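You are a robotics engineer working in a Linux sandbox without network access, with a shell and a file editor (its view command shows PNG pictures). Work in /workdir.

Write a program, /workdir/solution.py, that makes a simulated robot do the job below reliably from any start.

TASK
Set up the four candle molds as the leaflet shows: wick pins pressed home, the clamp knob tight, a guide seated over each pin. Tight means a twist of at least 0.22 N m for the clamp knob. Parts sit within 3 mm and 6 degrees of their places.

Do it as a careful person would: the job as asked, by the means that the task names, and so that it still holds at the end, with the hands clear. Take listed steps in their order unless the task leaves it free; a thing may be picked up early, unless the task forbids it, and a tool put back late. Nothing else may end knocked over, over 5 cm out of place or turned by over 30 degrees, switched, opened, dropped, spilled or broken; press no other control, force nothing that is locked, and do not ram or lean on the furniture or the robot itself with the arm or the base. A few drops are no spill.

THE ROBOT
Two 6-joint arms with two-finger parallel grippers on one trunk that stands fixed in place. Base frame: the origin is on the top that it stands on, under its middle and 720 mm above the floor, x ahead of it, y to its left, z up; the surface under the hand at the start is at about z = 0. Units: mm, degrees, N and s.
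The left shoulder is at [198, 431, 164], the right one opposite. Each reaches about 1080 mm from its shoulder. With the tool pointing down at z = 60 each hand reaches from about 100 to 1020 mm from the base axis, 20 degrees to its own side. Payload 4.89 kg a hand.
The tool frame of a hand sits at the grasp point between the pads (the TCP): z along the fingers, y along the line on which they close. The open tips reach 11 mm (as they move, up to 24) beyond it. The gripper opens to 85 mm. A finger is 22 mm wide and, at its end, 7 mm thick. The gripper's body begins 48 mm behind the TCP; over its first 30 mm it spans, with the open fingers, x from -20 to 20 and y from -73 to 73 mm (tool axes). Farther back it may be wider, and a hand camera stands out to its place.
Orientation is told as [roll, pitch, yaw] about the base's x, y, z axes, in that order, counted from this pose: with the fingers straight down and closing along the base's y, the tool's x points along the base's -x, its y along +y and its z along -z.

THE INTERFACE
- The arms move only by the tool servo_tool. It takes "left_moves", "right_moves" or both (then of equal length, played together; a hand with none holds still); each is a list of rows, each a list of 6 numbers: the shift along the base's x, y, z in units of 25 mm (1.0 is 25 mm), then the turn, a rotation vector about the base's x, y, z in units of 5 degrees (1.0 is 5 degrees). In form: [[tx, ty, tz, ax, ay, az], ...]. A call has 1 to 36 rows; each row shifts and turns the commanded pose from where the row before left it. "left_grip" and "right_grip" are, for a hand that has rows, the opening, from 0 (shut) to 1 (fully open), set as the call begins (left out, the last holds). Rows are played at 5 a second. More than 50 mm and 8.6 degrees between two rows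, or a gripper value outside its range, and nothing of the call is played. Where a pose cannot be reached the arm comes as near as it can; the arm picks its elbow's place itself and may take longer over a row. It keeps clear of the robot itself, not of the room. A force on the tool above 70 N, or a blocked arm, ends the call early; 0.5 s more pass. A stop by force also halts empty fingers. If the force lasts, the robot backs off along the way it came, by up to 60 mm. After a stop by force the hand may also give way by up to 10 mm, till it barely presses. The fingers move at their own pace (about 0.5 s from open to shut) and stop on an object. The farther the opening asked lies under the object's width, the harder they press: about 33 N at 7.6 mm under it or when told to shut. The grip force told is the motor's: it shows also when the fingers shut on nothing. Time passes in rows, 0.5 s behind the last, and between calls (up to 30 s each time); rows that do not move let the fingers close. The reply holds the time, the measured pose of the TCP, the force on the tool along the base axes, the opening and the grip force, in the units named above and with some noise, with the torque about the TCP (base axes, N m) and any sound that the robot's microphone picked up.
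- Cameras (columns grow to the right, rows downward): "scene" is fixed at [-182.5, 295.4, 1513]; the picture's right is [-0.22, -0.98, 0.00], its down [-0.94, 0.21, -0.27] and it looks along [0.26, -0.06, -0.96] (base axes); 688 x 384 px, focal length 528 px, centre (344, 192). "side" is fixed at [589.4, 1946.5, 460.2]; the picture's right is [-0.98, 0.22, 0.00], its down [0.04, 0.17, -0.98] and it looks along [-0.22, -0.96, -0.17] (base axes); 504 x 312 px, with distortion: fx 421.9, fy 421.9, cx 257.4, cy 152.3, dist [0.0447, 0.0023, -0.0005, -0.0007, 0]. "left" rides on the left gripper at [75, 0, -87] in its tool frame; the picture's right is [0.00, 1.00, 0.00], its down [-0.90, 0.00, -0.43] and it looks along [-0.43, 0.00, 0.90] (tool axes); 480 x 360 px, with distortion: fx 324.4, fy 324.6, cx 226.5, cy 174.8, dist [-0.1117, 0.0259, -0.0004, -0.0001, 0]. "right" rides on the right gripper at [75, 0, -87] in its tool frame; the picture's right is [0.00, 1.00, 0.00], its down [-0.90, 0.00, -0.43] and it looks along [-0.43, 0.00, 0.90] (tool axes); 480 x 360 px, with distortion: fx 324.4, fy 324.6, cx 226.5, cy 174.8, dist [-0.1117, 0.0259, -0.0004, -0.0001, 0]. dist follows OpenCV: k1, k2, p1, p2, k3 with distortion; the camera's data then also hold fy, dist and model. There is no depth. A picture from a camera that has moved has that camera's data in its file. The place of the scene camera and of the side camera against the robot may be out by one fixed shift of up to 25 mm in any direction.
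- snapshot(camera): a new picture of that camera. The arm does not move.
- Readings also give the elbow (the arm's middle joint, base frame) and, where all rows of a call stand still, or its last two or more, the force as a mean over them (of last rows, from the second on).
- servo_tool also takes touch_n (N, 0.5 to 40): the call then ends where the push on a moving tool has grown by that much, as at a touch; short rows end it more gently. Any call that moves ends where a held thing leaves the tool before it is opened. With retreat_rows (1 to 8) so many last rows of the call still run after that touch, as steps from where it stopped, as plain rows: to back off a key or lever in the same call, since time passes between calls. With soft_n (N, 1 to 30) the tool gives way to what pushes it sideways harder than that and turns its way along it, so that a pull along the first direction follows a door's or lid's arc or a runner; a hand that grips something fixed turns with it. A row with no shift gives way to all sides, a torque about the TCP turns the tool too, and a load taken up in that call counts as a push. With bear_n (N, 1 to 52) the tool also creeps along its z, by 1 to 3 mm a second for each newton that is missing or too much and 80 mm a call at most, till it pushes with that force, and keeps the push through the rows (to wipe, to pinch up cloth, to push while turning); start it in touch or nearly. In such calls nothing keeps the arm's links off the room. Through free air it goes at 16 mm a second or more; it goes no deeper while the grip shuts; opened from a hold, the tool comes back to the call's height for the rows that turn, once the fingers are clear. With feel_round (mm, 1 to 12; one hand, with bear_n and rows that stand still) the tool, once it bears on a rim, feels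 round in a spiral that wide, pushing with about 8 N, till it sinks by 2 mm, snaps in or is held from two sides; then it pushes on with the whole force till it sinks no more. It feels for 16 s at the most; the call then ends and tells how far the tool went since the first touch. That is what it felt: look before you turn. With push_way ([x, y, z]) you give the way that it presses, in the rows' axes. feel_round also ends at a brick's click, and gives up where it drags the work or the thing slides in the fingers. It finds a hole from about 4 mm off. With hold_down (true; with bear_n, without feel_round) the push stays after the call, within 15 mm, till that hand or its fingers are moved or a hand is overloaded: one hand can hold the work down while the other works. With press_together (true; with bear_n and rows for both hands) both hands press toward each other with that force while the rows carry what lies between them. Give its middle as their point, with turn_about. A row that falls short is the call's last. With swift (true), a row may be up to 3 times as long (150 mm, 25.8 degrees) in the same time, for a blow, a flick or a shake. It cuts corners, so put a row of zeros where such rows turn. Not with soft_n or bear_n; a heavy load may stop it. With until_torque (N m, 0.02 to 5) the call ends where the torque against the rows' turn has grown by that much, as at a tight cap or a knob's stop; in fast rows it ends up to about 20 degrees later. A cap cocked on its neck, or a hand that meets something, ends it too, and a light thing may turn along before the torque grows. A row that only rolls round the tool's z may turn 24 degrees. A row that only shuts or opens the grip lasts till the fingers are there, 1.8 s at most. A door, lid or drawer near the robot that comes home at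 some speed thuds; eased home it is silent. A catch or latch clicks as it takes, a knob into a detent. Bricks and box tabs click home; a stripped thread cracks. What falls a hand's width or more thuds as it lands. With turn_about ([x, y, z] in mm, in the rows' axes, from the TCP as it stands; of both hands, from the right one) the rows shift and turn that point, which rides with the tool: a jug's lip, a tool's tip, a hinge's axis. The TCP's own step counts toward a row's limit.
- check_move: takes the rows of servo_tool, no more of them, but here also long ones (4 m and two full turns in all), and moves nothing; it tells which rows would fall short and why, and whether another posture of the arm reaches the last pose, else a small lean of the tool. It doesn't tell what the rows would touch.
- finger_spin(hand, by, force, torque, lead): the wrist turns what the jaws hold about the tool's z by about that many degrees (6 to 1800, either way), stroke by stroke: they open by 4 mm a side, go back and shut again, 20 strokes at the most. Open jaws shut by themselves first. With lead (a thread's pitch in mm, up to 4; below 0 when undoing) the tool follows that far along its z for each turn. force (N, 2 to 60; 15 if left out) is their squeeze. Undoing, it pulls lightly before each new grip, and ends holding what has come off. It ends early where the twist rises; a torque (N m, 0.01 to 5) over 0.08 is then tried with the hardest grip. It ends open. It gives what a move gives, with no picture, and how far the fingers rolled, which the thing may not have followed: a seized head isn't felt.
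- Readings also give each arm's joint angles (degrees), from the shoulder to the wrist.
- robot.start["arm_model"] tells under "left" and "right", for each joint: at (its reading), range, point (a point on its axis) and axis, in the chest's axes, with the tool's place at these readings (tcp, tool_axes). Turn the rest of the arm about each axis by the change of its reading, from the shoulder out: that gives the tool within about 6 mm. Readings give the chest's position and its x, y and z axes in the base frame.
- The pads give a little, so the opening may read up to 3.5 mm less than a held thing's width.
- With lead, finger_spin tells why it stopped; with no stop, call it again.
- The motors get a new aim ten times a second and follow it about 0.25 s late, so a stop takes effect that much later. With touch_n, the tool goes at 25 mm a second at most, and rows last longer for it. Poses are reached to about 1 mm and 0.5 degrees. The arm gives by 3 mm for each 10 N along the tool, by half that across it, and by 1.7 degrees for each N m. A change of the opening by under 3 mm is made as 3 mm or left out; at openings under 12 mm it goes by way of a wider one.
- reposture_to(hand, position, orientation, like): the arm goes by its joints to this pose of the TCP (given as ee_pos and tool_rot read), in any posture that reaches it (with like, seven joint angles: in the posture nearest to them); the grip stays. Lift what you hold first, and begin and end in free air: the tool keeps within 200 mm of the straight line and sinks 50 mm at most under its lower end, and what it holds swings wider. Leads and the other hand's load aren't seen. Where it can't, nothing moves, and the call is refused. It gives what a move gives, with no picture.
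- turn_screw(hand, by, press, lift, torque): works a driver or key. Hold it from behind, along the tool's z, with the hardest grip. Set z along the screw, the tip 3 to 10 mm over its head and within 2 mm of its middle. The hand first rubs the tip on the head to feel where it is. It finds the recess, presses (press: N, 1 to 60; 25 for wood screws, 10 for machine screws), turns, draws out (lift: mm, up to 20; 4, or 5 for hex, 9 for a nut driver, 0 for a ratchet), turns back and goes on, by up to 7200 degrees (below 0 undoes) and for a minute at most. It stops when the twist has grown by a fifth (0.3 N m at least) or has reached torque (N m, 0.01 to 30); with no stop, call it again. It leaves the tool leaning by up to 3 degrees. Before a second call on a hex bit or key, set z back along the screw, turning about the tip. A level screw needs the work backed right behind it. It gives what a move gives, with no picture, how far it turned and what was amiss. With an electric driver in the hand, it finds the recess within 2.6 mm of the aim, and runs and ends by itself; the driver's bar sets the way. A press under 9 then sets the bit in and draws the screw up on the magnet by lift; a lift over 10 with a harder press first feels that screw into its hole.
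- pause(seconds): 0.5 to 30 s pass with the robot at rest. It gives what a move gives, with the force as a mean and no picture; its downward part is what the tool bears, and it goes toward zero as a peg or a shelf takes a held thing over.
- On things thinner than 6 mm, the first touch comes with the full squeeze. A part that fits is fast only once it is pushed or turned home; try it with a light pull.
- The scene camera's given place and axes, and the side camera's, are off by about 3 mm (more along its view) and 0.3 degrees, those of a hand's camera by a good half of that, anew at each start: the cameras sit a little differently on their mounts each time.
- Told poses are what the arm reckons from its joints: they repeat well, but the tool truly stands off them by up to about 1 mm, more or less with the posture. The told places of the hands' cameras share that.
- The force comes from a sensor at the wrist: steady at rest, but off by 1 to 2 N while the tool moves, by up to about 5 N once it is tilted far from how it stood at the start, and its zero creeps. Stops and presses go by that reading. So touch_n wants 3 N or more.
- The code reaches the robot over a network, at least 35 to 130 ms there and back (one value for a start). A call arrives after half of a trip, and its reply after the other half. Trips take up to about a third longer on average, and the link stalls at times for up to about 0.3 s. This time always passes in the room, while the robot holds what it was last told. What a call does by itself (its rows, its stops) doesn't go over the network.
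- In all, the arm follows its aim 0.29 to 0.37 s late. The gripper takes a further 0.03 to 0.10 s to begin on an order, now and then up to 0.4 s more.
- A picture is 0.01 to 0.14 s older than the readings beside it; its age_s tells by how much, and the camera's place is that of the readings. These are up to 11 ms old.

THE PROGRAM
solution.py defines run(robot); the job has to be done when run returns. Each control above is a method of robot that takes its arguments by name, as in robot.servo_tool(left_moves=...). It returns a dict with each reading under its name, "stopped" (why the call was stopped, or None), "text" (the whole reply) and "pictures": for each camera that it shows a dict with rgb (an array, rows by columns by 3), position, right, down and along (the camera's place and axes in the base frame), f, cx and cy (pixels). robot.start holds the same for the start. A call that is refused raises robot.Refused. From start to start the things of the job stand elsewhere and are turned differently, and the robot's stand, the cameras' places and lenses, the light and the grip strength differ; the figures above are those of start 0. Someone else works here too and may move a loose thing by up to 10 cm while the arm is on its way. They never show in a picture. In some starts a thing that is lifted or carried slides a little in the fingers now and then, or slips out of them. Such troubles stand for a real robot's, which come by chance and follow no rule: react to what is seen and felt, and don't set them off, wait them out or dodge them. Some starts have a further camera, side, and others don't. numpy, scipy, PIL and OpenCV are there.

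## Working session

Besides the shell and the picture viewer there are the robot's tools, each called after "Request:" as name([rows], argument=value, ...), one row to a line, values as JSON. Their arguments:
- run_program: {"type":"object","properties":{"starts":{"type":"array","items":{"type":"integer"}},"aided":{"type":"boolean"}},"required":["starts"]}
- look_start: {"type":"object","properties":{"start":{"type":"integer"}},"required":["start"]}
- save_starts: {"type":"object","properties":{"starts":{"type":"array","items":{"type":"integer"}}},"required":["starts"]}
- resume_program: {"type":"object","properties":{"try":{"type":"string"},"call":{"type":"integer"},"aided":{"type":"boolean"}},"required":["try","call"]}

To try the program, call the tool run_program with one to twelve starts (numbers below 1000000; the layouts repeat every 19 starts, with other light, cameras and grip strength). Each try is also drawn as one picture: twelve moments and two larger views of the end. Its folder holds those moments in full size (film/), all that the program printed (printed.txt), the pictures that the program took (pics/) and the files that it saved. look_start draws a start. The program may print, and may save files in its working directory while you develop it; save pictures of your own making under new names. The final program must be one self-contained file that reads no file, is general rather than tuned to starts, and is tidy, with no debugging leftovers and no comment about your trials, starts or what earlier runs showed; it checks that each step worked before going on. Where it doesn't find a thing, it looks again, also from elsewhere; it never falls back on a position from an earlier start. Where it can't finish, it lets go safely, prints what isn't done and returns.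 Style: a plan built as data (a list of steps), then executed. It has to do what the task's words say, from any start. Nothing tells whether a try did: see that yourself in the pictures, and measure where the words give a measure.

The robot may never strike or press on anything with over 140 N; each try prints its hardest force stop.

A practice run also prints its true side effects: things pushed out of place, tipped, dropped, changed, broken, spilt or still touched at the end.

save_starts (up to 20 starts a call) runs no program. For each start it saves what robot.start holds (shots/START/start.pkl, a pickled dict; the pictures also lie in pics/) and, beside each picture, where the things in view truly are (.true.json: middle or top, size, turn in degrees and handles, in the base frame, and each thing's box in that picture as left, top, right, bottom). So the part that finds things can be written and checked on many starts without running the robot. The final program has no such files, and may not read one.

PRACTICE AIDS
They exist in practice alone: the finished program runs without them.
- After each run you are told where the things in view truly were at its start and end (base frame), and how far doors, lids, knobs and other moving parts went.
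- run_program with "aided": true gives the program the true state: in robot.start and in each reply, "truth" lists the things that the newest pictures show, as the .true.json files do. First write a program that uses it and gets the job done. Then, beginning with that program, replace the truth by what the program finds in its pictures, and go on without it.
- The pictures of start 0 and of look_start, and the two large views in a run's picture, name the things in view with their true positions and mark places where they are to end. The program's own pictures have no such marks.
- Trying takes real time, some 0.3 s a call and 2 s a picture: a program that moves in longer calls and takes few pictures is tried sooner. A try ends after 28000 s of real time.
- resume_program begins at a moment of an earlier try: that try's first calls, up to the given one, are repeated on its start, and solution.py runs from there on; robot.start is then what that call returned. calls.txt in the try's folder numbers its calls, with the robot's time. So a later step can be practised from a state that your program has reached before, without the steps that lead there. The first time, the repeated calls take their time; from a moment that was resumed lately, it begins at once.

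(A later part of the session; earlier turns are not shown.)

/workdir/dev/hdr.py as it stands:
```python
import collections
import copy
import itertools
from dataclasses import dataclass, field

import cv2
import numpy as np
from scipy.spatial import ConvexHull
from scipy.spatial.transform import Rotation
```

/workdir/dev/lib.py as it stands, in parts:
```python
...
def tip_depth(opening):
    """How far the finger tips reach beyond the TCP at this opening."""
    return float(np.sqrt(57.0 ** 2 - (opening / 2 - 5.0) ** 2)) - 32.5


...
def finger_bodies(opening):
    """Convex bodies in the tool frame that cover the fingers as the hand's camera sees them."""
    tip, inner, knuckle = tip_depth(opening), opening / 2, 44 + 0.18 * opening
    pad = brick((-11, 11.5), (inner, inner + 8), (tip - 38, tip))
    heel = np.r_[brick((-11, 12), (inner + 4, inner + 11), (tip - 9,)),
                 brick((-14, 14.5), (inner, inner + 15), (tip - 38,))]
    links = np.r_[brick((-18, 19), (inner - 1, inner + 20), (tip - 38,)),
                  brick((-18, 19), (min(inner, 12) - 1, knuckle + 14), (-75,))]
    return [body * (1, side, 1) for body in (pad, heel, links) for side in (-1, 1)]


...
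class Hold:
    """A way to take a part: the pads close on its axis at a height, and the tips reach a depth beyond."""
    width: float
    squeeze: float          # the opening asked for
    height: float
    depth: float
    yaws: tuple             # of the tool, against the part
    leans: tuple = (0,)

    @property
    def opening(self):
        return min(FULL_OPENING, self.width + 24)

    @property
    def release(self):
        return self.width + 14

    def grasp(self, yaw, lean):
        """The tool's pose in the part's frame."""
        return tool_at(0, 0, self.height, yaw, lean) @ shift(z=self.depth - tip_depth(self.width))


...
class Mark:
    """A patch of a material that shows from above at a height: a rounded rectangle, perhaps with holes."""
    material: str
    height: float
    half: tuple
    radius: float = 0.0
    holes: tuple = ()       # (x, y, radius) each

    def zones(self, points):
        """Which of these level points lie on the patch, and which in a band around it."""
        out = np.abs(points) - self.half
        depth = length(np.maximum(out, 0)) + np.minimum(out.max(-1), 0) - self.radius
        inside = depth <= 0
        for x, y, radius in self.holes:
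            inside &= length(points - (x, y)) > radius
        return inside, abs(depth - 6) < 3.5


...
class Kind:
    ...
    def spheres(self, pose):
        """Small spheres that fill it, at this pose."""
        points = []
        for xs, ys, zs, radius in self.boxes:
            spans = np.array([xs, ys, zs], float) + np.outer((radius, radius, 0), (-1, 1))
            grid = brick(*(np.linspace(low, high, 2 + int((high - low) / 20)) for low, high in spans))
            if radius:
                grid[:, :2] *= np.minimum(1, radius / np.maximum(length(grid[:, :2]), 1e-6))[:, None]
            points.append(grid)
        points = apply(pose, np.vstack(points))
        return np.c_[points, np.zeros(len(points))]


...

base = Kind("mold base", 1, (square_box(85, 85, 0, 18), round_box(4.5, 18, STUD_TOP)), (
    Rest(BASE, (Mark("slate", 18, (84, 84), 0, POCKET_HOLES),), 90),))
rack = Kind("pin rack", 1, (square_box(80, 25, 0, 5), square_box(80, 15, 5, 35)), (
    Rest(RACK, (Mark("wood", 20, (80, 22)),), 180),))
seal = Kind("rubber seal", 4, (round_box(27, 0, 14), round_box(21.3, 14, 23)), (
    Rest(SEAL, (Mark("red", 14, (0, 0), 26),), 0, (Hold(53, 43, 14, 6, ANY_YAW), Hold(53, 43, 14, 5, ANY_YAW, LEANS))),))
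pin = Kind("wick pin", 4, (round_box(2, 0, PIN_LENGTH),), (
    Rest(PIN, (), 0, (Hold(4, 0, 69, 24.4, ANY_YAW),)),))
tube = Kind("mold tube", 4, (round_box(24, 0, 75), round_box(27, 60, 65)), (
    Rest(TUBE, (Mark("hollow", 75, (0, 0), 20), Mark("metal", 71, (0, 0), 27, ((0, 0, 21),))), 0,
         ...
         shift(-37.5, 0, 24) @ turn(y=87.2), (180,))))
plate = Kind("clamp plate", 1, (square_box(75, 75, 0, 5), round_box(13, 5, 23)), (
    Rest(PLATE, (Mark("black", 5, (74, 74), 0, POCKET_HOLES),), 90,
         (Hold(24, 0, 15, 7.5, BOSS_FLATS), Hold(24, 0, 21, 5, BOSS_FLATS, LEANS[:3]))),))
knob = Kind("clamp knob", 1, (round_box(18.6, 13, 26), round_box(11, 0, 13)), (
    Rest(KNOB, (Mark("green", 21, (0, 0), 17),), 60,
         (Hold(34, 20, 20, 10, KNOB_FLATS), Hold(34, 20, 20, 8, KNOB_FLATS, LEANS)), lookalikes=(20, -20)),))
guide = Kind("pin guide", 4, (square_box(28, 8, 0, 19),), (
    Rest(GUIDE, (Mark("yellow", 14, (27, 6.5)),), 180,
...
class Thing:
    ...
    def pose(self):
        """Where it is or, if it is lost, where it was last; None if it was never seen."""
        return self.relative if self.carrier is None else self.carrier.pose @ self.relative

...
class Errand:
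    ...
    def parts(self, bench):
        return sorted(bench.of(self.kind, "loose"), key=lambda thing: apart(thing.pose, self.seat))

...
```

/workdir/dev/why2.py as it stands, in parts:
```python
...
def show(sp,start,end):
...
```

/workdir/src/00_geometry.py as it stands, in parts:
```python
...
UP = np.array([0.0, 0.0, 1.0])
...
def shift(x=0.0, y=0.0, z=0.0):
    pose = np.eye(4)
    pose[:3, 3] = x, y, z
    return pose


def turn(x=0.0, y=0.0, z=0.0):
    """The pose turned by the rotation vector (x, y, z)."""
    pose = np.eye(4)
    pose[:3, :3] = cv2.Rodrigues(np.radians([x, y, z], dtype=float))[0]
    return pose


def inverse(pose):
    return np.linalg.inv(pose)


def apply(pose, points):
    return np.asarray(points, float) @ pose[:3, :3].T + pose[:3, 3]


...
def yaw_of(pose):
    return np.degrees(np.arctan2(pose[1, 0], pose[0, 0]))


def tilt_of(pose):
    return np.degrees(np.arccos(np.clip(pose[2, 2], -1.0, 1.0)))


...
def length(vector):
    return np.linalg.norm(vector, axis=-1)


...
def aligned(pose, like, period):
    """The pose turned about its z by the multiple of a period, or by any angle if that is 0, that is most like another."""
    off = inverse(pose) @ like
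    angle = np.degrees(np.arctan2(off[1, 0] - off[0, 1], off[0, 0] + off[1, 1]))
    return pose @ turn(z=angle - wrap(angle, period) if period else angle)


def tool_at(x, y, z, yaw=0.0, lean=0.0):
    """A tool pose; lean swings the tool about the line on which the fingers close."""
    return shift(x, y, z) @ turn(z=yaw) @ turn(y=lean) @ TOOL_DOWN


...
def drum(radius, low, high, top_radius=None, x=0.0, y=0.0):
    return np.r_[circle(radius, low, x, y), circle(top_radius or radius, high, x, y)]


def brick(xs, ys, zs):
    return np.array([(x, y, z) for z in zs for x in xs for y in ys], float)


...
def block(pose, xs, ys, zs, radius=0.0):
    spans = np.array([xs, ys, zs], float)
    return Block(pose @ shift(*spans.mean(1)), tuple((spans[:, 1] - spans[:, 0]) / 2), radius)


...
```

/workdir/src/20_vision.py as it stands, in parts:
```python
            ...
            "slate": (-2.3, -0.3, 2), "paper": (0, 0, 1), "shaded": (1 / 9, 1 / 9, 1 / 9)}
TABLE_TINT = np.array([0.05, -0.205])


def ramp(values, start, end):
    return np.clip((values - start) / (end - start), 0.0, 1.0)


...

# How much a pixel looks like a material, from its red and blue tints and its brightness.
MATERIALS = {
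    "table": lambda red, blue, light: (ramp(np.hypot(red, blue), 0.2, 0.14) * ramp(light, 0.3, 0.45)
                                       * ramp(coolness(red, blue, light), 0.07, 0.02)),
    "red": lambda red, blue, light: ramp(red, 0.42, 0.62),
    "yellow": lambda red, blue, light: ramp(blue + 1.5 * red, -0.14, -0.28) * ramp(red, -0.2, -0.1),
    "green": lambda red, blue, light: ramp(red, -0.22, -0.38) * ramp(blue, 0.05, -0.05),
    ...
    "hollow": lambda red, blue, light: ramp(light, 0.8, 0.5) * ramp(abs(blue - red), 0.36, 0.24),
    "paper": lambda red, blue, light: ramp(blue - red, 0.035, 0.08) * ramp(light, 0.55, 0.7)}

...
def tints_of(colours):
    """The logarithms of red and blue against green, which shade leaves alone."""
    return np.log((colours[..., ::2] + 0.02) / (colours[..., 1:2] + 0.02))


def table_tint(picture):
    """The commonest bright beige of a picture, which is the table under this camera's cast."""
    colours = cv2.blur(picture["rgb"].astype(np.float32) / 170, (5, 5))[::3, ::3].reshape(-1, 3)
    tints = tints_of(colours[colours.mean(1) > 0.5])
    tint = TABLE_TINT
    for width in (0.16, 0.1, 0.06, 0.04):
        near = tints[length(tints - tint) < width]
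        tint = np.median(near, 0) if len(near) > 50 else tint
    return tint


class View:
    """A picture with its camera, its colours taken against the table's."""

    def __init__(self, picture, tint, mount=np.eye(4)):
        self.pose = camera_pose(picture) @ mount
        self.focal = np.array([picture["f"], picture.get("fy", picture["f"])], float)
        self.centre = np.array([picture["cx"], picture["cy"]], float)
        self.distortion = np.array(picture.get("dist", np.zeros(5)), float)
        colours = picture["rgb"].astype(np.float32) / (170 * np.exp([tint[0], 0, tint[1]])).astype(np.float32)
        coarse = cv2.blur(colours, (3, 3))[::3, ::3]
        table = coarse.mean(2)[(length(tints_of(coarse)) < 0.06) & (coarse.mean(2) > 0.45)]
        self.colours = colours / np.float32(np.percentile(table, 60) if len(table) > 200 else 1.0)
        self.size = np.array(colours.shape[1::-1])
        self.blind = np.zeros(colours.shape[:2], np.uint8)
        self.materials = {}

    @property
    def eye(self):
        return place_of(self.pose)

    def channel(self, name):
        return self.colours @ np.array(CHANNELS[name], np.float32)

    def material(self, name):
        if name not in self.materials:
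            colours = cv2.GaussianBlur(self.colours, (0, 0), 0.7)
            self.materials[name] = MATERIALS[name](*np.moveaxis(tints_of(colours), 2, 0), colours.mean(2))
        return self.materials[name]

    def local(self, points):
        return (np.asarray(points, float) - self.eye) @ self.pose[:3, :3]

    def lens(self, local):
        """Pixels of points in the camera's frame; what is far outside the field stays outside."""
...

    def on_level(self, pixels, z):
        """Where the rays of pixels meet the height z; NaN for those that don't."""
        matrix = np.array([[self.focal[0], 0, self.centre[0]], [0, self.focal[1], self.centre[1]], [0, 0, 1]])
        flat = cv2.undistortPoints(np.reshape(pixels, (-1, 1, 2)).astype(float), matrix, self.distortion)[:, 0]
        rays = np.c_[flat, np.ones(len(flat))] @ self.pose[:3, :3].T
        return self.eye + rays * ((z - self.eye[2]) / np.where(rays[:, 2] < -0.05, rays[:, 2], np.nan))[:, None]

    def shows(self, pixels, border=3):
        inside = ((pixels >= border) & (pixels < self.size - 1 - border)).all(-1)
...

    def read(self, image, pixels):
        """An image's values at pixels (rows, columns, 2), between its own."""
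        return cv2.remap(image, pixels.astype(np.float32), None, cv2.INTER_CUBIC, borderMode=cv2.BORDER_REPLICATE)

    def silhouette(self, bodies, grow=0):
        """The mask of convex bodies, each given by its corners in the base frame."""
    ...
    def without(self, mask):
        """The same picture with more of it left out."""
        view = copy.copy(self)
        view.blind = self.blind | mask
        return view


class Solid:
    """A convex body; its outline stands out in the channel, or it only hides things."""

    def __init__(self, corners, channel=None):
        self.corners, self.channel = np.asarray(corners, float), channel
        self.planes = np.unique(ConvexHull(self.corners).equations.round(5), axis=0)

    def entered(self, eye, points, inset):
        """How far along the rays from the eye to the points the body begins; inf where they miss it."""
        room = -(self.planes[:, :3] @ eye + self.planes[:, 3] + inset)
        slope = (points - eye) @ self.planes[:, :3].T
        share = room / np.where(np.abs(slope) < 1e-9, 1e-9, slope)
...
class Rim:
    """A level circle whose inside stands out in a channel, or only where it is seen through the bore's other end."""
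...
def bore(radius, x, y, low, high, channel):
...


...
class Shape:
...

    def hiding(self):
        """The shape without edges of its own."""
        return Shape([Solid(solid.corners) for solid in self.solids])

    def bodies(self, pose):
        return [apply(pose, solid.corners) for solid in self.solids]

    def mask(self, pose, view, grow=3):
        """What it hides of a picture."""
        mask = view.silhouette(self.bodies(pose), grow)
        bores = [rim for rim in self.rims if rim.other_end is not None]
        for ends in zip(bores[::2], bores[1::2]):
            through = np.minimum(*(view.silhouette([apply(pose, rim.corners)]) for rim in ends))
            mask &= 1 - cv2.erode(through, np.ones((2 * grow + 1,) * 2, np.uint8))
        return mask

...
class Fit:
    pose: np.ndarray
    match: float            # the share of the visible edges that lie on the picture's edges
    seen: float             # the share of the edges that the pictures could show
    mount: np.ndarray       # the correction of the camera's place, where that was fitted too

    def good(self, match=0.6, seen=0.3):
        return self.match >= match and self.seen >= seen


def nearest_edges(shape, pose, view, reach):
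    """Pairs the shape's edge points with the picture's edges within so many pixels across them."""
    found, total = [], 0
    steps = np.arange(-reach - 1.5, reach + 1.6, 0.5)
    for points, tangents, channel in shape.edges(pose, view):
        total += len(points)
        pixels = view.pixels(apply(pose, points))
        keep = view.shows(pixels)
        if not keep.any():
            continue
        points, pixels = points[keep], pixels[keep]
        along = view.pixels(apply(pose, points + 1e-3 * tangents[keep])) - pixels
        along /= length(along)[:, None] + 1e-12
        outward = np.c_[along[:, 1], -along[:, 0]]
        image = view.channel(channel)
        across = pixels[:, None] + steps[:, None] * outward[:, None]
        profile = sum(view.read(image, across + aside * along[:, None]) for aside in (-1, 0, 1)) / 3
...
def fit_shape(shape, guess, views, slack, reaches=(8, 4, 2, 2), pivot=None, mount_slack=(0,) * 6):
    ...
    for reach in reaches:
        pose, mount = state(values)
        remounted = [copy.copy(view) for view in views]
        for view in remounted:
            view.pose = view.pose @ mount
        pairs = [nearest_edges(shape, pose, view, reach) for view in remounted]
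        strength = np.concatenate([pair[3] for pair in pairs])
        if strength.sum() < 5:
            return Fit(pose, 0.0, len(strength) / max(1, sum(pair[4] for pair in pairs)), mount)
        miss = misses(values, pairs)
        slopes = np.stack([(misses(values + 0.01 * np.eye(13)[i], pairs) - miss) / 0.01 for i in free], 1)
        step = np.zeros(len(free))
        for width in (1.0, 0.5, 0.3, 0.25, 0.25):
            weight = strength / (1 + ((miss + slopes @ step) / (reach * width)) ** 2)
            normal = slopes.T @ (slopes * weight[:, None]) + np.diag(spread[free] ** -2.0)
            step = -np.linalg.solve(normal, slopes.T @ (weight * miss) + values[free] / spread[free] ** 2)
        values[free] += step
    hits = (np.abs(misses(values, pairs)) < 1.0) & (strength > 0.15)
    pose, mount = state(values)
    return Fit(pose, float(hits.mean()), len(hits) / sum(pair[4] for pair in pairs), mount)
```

View /tmp/a.png

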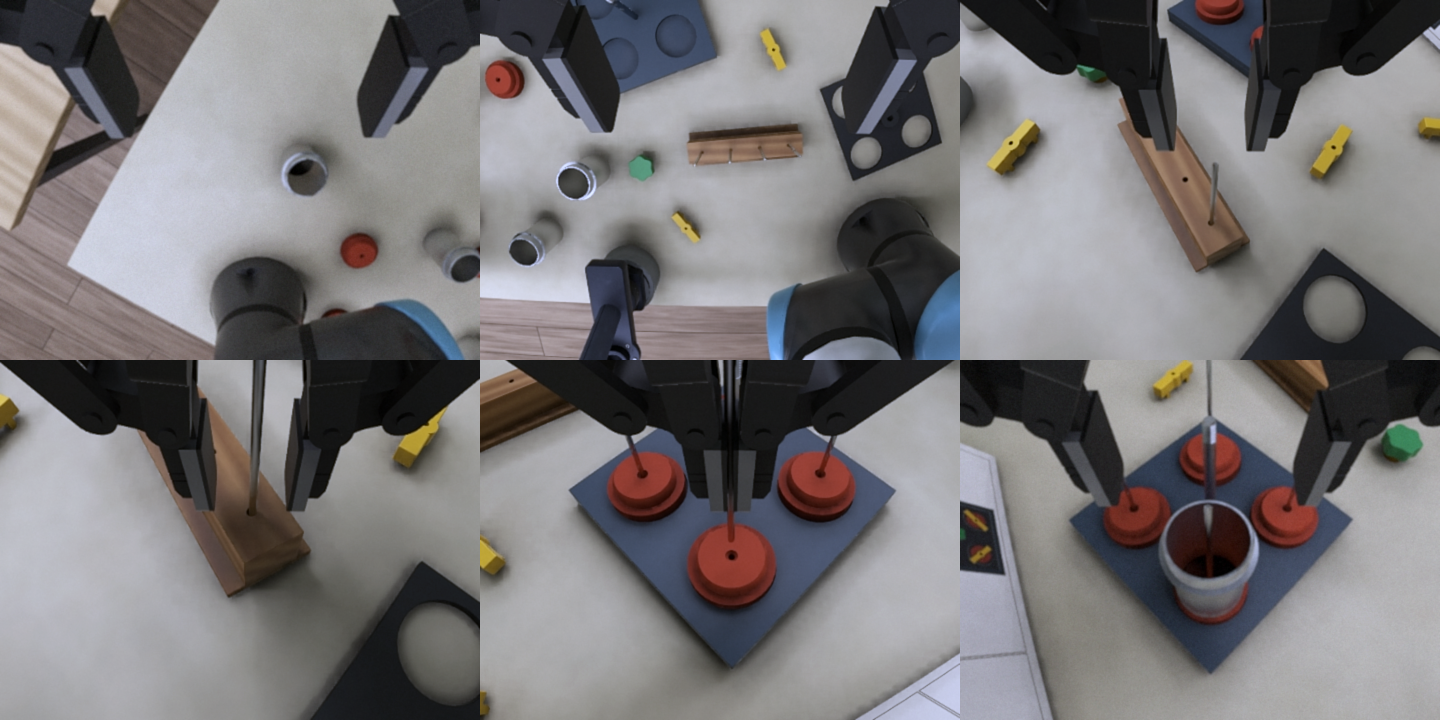

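View /tmp/b.png

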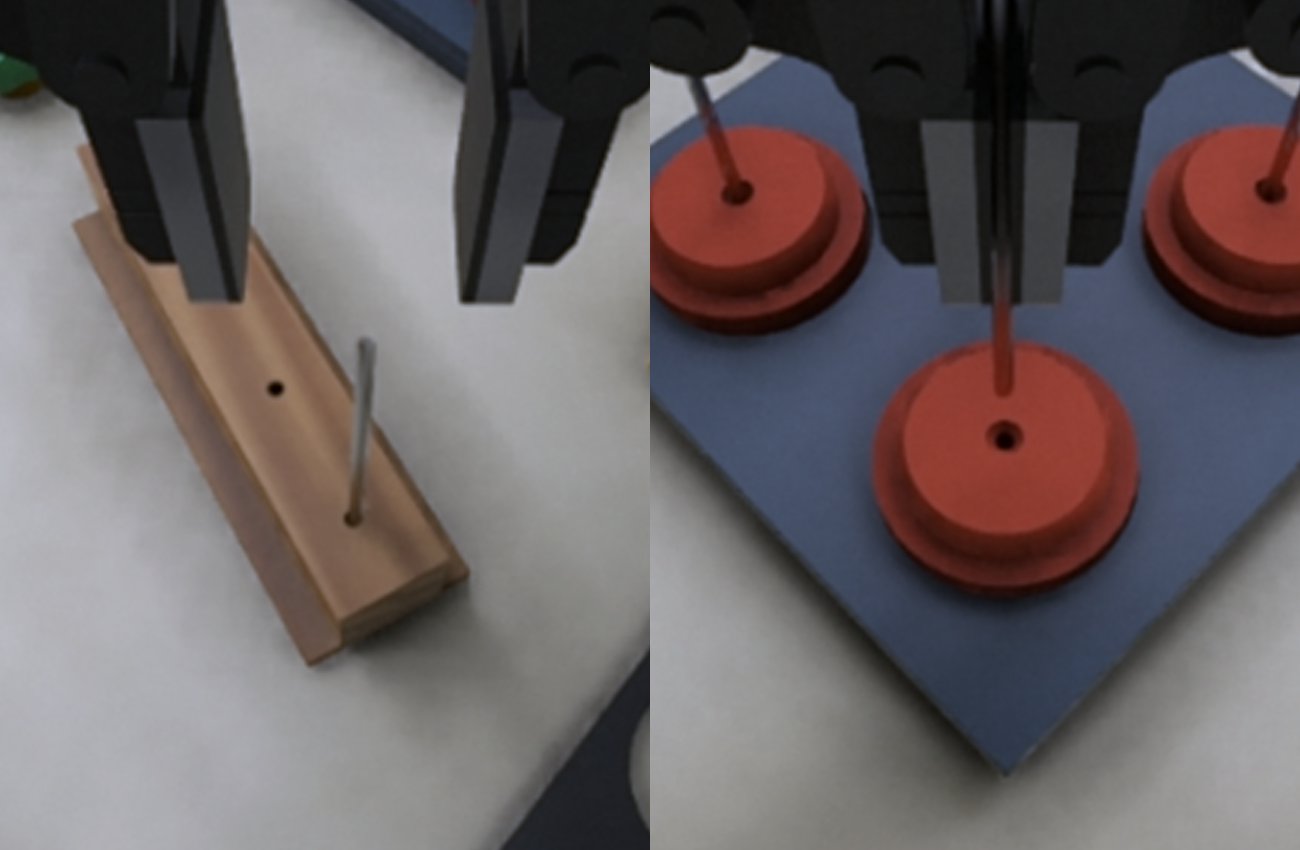

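```bash
cd /workdir; cp -r src src_ctx5; python3 - <<'E'
import re
p='src/20_vision.py'; s=open(p).read()
def rep(a,b):
    global s
    assert s.count(a)==1,(a,s.count(a))
    s=s.replace(a,b)
rep('''TABLE_TINT = np.array([0.05, -0.205])
''','')
rep('''# How much a pixel looks like a material''','''def thinness(light):
    """How much a pixel stands out as part of a thin line, dark or bright."""
    closed, opened = (cv2.morphologyEx(light, way, np.ones((9, 9), np.uint8)) for way in (cv2.MORPH_CLOSE, cv2.MORPH_OPEN))
    return (closed - opened) / (closed + 0.3)


# How much a pixel looks like a material''')
rep('''    "paper": lambda red, blue, light: ramp(blue - red, 0.035, 0.08) * ramp(light, 0.55, 0.7)}''',
'''    "tubing": lambda *colour: np.maximum(MATERIALS["metal"](*colour), MATERIALS["hollow"](*colour)),
    "wire": lambda red, blue, light: ramp(thinness(light), 0.06, 0.14),
    "paper": lambda red, blue, light: ramp(blue - red, 0.035, 0.08) * ramp(light, 0.55, 0.7)}''')
a=s.index('def table_tint'); b=s.index('class View')
s=s[:a]+'''def table_tint(picture):
    """The commonest tint of the table's middle, which shows this camera's cast."""
    view = View(picture, (0.0, 0.0))
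    points = brick(range(60, 480, 6), range(-480, 480, 6), (0,))
    columns, rows = view.pixels(points[view.sees(points)]).round().astype(int).T
    colours = cv2.blur(view.colours, (5, 5))[rows, columns]
    tints = tints_of(colours[colours.mean(1) > 0.6 * np.percentile(colours.mean(1), 75)])
    tint = np.median(tints, 0)
    for width in (0.1, 0.06, 0.04):
        near = tints[length(tints - tint) < width]
        tint = np.median(near, 0) if len(near) > 50 else tint
    return tint


'''+s[b:]
rep('''        self.blind = np.zeros(colours.shape[:2], np.uint8)
''','''        self.blind = np.zeros(colours.shape[:2], np.uint8)      # where the robot is in the way
        self.depth = np.full(colours.shape[:2], np.inf)         # of the things known to be in it
        self.surface = None                                     # the points of them or the table that it shows
''')
a=s.index('    def on_level'); b=s.index('    def read(')
s=s[:a]+'''    def rays(self):
        """The direction of each pixel in the base frame, one unit deep."""
        matrix = np.array([[self.focal[0], 0, self.centre[0]], [0, self.focal[1], self.centre[1]], [0, 0, 1]])
        pixels = np.indices(self.blind.shape, float)[::-1].reshape(2, -1).T.copy()
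        flat = cv2.undistortPoints(pixels[:, None], matrix, self.distortion)[:, 0]
        return (np.c_[flat, np.ones(len(flat))] @ self.pose[:3, :3].T).reshape(*self.blind.shape, 3)

    def sample(self, image, points, border=3):
        """An image's values where it shows these points, and which of them it does show."""
        local = self.local(points)
        pixels = self.lens(local)
        inside = ((pixels >= border) & (pixels < self.size - 1 - border)).all(-1)
        columns, rows = np.moveaxis(np.clip(pixels, 0, self.size - 1).round().astype(int), -1, 0)
        in_front = (local[..., 2] > 0) & (local[..., 2] < self.depth[rows, columns] + 4)
        return image[rows, columns], inside & in_front & (self.blind[rows, columns] == 0)

    def sees(self, points, border=3):
        return self.sample(self.blind, points, border)[1]

'''+s[b:]
rep('''        view.blind = self.blind | mask
        return view
''','''        view.blind = self.blind | mask
        return view

    def among(self, solids):
        """The same picture, knowing that these solids, each given with its pose, stand in it."""
        view, rays = copy.copy(self), self.rays()
        depth = np.full(self.blind.shape, np.inf)
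        for solid, pose in solids:
            covered = self.silhouette([apply(pose, solid.corners)]) > 0
            eye, points = (apply(inverse(pose), points) for points in (self.eye, self.eye + rays[covered]))
            depth[covered] = np.minimum(depth[covered], solid.entered(eye, points, 0))
        view.surface = self.eye + rays * np.minimum(depth, self.eye[2] / np.maximum(-rays[..., 2], 0.05))[..., None]
        view.depth = cv2.erode(depth, np.ones((5, 5), np.uint8))
        return view
''')
rep('''        pixels = view.pixels(apply(pose, points))
        keep = view.shows(pixels)
''','''        pixels, keep = view.pixels(apply(pose, points)), view.sees(apply(pose, points))
''')
rep('''    seen: float             # the share of the edges that the pictures could show
''','''    seen: float             # the share of the edges that the pictures could show
    points: int             # how many points of them that is
''')
rep('''            return Fit(pose, 0.0, len(strength) / max(1, sum(pair[4] for pair in pairs)), mount)''',
'''            return Fit(pose, 0.0, len(strength) / max(1, sum(pair[4] for pair in pairs)), len(strength), mount)''')
rep('''len(hits) / sum(pair[4] for pair in pairs), mount)''','''len(hits) / sum(pair[4] for pair in pairs), len(hits), mount)''')
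rep('''    def hiding(self):''','''    @property
    def corners(self):
        return np.vstack([solid.corners for solid in self.solids])

    @property
    def middle(self):
        return (self.corners.min(0) + self.corners.max(0)) / 2

    def hiding(self):''')
rep('''    def bodies(self, pose):
        return [apply(pose, solid.corners) for solid in self.solids]

''','')
rep('''view.silhouette(self.bodies(pose), grow)''','''view.silhouette([apply(pose, solid.corners) for solid in self.solids], grow)''')
open(p,'w').write(s)

p='src/00_geometry.py'; s=open(p).read()
rep('''def tool_at(''','''def misfit(pose, place, period):
    """How far a pose is from a place: across, along the place's z, in tilt and in the turn that shows."""
    off = inverse(place) @ aligned(pose, place, period)
    return np.array([length(off[:2, 3]), abs(off[2, 3]), tilt_of(off), abs(yaw_of(off))])


def tool_at(''')
open(p,'w').write(s)
E
cat > src/30_parts.py <<'E'
# ---------------------------------------------------------------------------
# The parts. Each one's frame lies in the middle of its underside.
# ---------------------------------------------------------------------------

POCKETS = [(42.0, 42.0), (-42.0, 42.0), (-42.0, -42.0), (42.0, -42.0)]
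RACK_SLOTS = [shift(x, 0, 5) for x in (-60.0, -20.0, 20.0, 60.0)]
PIN_LENGTH, STUD_TOP = 115.0, 124.0
END_OVER_END = shift(z=PIN_LENGTH) @ turn(x=180)


def lobe(index):
    angle = np.radians(np.linspace(-14, 14, 7))
    radius = 17.15 + 1.45 * np.cos(6 * angle)
    line = np.r_[np.c_[radius * np.cos(angle), radius * np.sin(angle)], [(0.0, 0.0)]]
    return apply(turn(z=60 * index), np.r_[np.c_[line, np.full(8, 13.0)], np.c_[line, np.full(8, 26.0)]])


BASE = Shape([Solid(brick((-85, 85), (-85, 85), (17.9, 18)), "slate"), Solid(brick((-85, 85), (-85, 85), (0, 17.9))),
              Solid(drum(4.5, 18, STUD_TOP))])
OPEN_POCKETS = [Shape([], [Rim(27.6, (x, y, 18), "dark")]) for x, y in POCKETS]
SEAL = Shape([Solid(drum(27, 0, 14), "red"), Solid(drum(21.3, 14, 23, 19.8), "red")])
FALLEN_SEAL = SEAL + Shape([], [Rim(19.8, (0, 0, 23.01), "either"), Rim(3.0, (0, 0, 23.01), "dark")])
TUBE = Shape([Solid(drum(24, 0, 74.9)), Solid(drum(27, 60, 65), "either")], [Rim(21.8, (0, 0, 75), "dark")])
FALLEN_TUBE = Shape([Solid(drum(24, 0.1, 74.9), "shaded"), Solid(drum(27, 60, 65), "shaded")],
                    [Rim(21.8, (0, 0, z), "dark") for z in (0, 75)])
PLATE = Shape([Solid(brick((-75, 75), (-75, 75), (0, 5)), "dark"), Solid(drum(13, 5, 23))],
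              [rim for x, y in POCKETS for rim in bore(25, x, y, 0.01, 5, "light")])
KNOB = Shape([Solid(lobe(index), "green") for index in range(6)]
             + [Solid(drum(15.9, 13, 26), "green"), Solid(drum(11, 0, 13), "green")])
GUIDE = Shape([Solid(brick((-28, 28), (-6, 6), (7.5, 19)), "yellow"), Solid(drum(8, 7.5, 19), "yellow")],
              [Rim(2.3, (0, 0, 19.1), "dark")])
FALLEN_GUIDE = GUIDE + Shape([Solid(brick((x - 3, x + 3), (-6, 6), (0, 7.5)), "yellow") for x in (-18, 18)])
RACK = Shape([Solid(brick((-80, 80), (-25, 25), (0, 5)), "wood"), Solid(brick((-80, 80), (-15, 15), (5, 35)), "wood")])
PIN = Shape([Solid(drum(2, 0, PIN_LENGTH), "either")])


def finger_bodies(opening):
    """Convex bodies in the tool frame that cover the fingers as the hand's camera sees them."""
    tip, inner, knuckle = tip_depth(opening), opening / 2, 44 + 0.18 * opening
    pad = brick((-11, 11.5), (inner, inner + 8), (tip - 38, tip))
    heel = np.r_[brick((-11, 12), (inner + 4, inner + 11), (tip - 9,)),
                 brick((-14, 14.5), (inner, inner + 15), (tip - 38,))]
    links = np.r_[brick((-18, 19), (inner - 1, inner + 20), (tip - 38,)),
                  brick((-18, 19), (min(inner, 12) - 1, knuckle + 14), (-75,))]
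    return [body * (1, side, 1) for body in (pad, heel, links) for side in (-1, 1)]


@dataclass(frozen=True)
class Hold:
    """A way to take a part: the pads close on its axis at a height, and the tips reach a depth beyond."""
    width: float
    squeeze: float          # the opening asked for
    height: float
    depth: float
    yaws: tuple             # of the tool, against the part
    leans: tuple = (0,)     # away from the part's top, to either side

    @functools.cached_property
    def grasps(self):
        """The tool's poses in the part's frame."""
        return np.array([tool_at(0, 0, self.height, yaw, lean) @ shift(z=self.depth - tip_depth(self.width))
                         for lean in sorted({*self.leans, *np.negative(self.leans)}) for yaw in self.yaws])

    @property
    def tips(self):
        """The corners of the closed finger tips in the tool frame."""
        return brick((-11, 11), (-self.width / 2 - 7, self.width / 2 + 7), (tip_depth(self.width),))


@dataclass(frozen=True)
class Mark:
    """A patch of a material that shows from above at a height: a rounded rectangle, perhaps with holes."""
    material: str
    height: float
    half: tuple
    radius: float = 0.0
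    holes: tuple = ()       # (x, y, radius) each

    def zones(self, points):
        """Which of these level points lie on the patch, and which in a band around it."""
        out = np.abs(points) - self.half
        depth = length(np.maximum(out, 0)) + np.minimum(out.max(-1), 0) - self.radius
        inside = depth <= 0
        for x, y, radius in self.holes:
            inside &= length(points - (x, y)) > radius
        return inside, abs(depth - 6) < 3.5


@dataclass(frozen=True, eq=False)
class Rest:
    """A way in which a part lies on the table, and the marks by which it then shows."""
    marks: tuple
    period: float = 0.0     # the turn about the vertical after which it looks the same; 0 if it is round
    lookalikes: tuple = ()  # turns about the vertical that only a fit of the shape tells apart
    attitude: np.ndarray = field(default_factory=lambda: np.eye(4))


@dataclass(frozen=True, eq=False)
class Kind:
    name: str
    count: int
    material: str
    shapes: tuple           # its edges when it stands upright, and then those for any other pose
    boxes: tuple            # the room it takes: (xs, ys, zs, radius) each
    rests: tuple            # the first is the upright one
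    holds: tuple = ()       # the first is the one for fitting it

    @property
    def period(self):
        return self.rests[0].period

    @property
    def shape(self):
        return self.shapes[-1]

    def shape_at(self, pose):
        return self.shapes[0 if tilt_of(pose) < 15 else -1]

    def middle(self, pose):
        return apply(pose, self.shape.middle)

    def resting(self, up):
        """Its pose on a level spot when this direction of its own points up."""
        pose = np.eye(4)
        pose[:3, :3] = Rotation.align_vectors([UP], [up])[0].as_matrix()
        return shift(*-self.middle(pose)[:2], -(self.shape.corners @ up).min()) @ pose

    def blocks(self, pose):
        return [block(pose, *box) for box in self.boxes]

    def spheres(self, pose):
        """Small spheres that fill it, at this pose."""
        points = []
        for xs, ys, zs, radius in self.boxes:
            spans = np.array([xs, ys, zs], float) + np.outer((radius, radius, 0), (-1, 1))
            grid = brick(*(np.linspace(low, high, 2 + int((high - low) / 20)) for low, high in spans))
            if radius:
                grid[:, :2] *= np.minimum(1, radius / np.maximum(length(grid[:, :2]), 1e-6))[:, None]
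            points.append(grid)
        points = apply(pose, np.vstack(points))
        return np.c_[points, np.zeros(len(points))]


def round_box(radius, low, high):
    return (0, 0), (0, 0), (low, high), radius


def square_box(x, y, low, high):
    return (-x, x), (-y, y), (low, high), 0


ANY_YAW, BOSS_FLATS = tuple(range(0, 360, 15)), tuple(np.arange(0, 360, 22.5))
KNOB_FLATS, KNOB_LOBES = tuple(range(0, 360, 60)), tuple(range(30, 360, 60))
FROM_ABOVE, FROM_BELOW = (0, 15, 30, 45, 55, 65, 72), (120, 135, 150)
POCKET_HOLES = tuple((x, y, 27) for x, y in POCKETS)

base = Kind("mold base", 1, "slate", (BASE,), (square_box(85, 85, 0, 18), round_box(4.5, 18, STUD_TOP)),
            (Rest((Mark("slate", 18, (84, 84), 0, POCKET_HOLES),), 90),))
rack = Kind("pin rack", 1, "wood", (RACK,), (square_box(80, 25, 0, 5), square_box(80, 15, 5, 35)),
            (Rest((Mark("wood", 20, (80, 22)),), 180),))
seal = Kind("rubber seal", 4, "red", (SEAL, FALLEN_SEAL), (round_box(27, 0, 14), round_box(21.3, 14, 23)),
            (Rest((Mark("red", 14, (0, 0), 26),)),),
            (Hold(53, 43, 14, 6, ANY_YAW), Hold(53, 43, 12, 6, ANY_YAW, FROM_ABOVE),
             Hold(53, 43, 7, 6, ANY_YAW, FROM_BELOW)))
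pin = Kind("wick pin", 4, "wire", (PIN,), (round_box(2, 0, PIN_LENGTH),), (Rest(()),),
           (Hold(4, 0, 69, 24.4, ANY_YAW),
            *(Hold(4, 0, height, 4, ANY_YAW, (30, 45, 55, 65, 115, 125, 135, 150)) for height in (57.5, 82, 33))))
tube = Kind("mold tube", 4, "tubing", (TUBE, FALLEN_TUBE), (round_box(24, 0, 75), round_box(27, 60, 65)),
            (Rest((Mark("hollow", 75, (0, 0), 20), Mark("metal", 71, (0, 0), 27, ((0, 0, 21),)))),
             Rest((Mark("metal", 30, (36, 23)),), 360, (180,), shift(-37.5, 0, 24) @ turn(y=87.2))),
            (Hold(54, 42, 62.5, 12, ANY_YAW), Hold(54, 42, 62.5, 12, ANY_YAW, FROM_ABOVE),
             Hold(48, 36, 33, 10, ANY_YAW, FROM_ABOVE[3:] + FROM_BELOW)))
plate = Kind("clamp plate", 1, "black", (PLATE,), (square_box(75, 75, 0, 5), round_box(13, 5, 23)),
             (Rest((Mark("black", 5, (74, 74), 0, POCKET_HOLES),), 90),),
             (Hold(24, 0, 15, 7.5, BOSS_FLATS), Hold(24, 0, 21, 5, BOSS_FLATS, FROM_ABOVE[1:4])))
knob = Kind("clamp knob", 1, "green", (KNOB,), (round_box(18.6, 13, 26), round_box(11, 0, 13)),
            (Rest((Mark("green", 21, (0, 0), 17),), 60, (20, -20)),),
            (Hold(34, 20, 20, 10, KNOB_FLATS), Hold(34, 20, 20, 8, KNOB_FLATS, FROM_ABOVE),
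             Hold(37, 22, 20, 8, KNOB_LOBES, FROM_ABOVE + FROM_BELOW)))
guide = Kind("pin guide", 4, "yellow", (GUIDE, FALLEN_GUIDE), (square_box(28, 8, 0, 19),),
             (Rest((Mark("yellow", 14, (27, 6.5)),), 180),),
             (Hold(56, 46, 13, 7, (90, 270)), Hold(56, 46, 14, 6, (90, 270), FROM_ABOVE + FROM_BELOW),
              Hold(16, 5, 14, 7, (0, 180), FROM_ABOVE)))
KINDS = (base, rack, plate, seal, tube, knob, guide, pin)


@dataclass(eq=False)
class Thing:
    kind: Kind
    state: str = "lost"         # lost, loose, held or fitted
    carrier: "Thing" = None     # the thing that it sits in and moves with
    relative: np.ndarray = None
    site: int = None            # the pocket that it is fitted in or over
    fast: bool = False          # whether it is pressed or screwed home
    moved: bool = False         # whether it has been put down in the open already

    @property
    def pose(self):
        """Where it is or, if it is lost, where it was last; None if it was never seen."""
        return self.relative if self.carrier is None else self.carrier.pose @ self.relative

    @property
    def shape(self):
        return self.kind.shape_at(self.pose)

    @property
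    def middle(self):
        return self.kind.middle(self.pose)

    def put(self, state, pose, carrier=None, site=None):
        self.state, self.carrier, self.site = state, carrier, site
        self.relative = pose if carrier is None else inverse(carrier.pose) @ pose
E
sed -i 's/^import itertools/import functools\nimport itertools/; s/^from dataclasses import dataclass, field/from dataclasses import dataclass, field, replace/' dev/hdr.py
grep -ac "NOT SEATED" runs/026_start*/log.txt | tr '\n' ' '; grep -ah "inspect\|  knob" runs/026_start*/log.txt | sed 's/.*inspect/inspect/' | sort | awk 'NR%5==0' | head -20; grep -ah "spun" runs/026_start2[03]/log.txt | cut -c1-200
```

```text
runs/026_start20/log.txt:0 runs/026_start21/log.txt:0 runs/026_start22/log.txt:0 runs/026_start23/log.txt:0 runs/026_start24/log.txt:0 runs/026_start25/log.txt:0 runs/026_start27/log.txt:0 runs/026_start28/log.txt:0 runs/026_start32/log.txt:0 runs/026_start34/log.txt:0 runs/026_start35/log.txt:0 runs/026_start36/log.txt:0 inspect clamp plate (-0.3 0.7 0.4 | 0.0 0.0 -0.1) 0.79 0.8
inspect mold tube (-0.2 0.2 0.1 | 0.0 0.0 -0.0) 0.87 1.0
inspect mold tube (-0.9 0.2 0.3 | 0.0 0.0 0.0) 0.89 1.0
inspect mold tube (0.3 -0.4 -0.6 | 0.0 0.0 0.0) 0.69 1.0
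inspect pin guide (-0.1 -0.0 1.6 | 0.0 0.0 -0.2) 0.76 1.0
inspect pin guide (-0.5 -0.0 1.6 | 0.0 0.0 -0.1) 0.91 1.0
inspect pin guide (0.1 0.6 1.1 | 0.0 0.0 0.1) 0.82 1.0
inspect pin guide (1.2 0.5 1.2 | 0.0 0.0 0.2) 0.86 1.0
inspect rubber seal (-0.2 -0.5 1.3 | 0.0 0.0 0.0) 1.0 1.0
inspect rubber seal (-0.4 -0.7 1.2 | 0.0 0.0 -0.0) 1.0 1.0
inspect rubber seal (-0.6 -0.3 0.6 | 0.0 0.0 -0.0) 1.0 1.0
inspect rubber seal (-0.8 0.1 0.9 | 0.0 0.0 0.0) 1.0 1.0
inspect rubber seal (0.0 -0.4 0.8 | 0.0 0.0 0.0) 1.0 1.0
inspect rubber seal (0.6 -0.4 1.2 | 0.0 0.0 0.0) 1.0 1.0
  spun 1080.0 7 3.1 None 876.6
  spun 920.0 6 5.5 None 943.1
  spun 181.0 4 5.2 the twist at the wrist rose to the torque asked for 977.2
  spun 0.0 2 5.0 the twist at the wrist rose to the torque asked for 989.0
  spun 1010.0 7 3.2 None 883.5
  spun 900.0 6 7.5 None 950.3
  spun 279.0 4 8.5 the twist at the wrist rose to the torque asked for 989.0
  spun 0.0 2 8.4 the twist at the wrist rose to the torque asked for 1001.9
```

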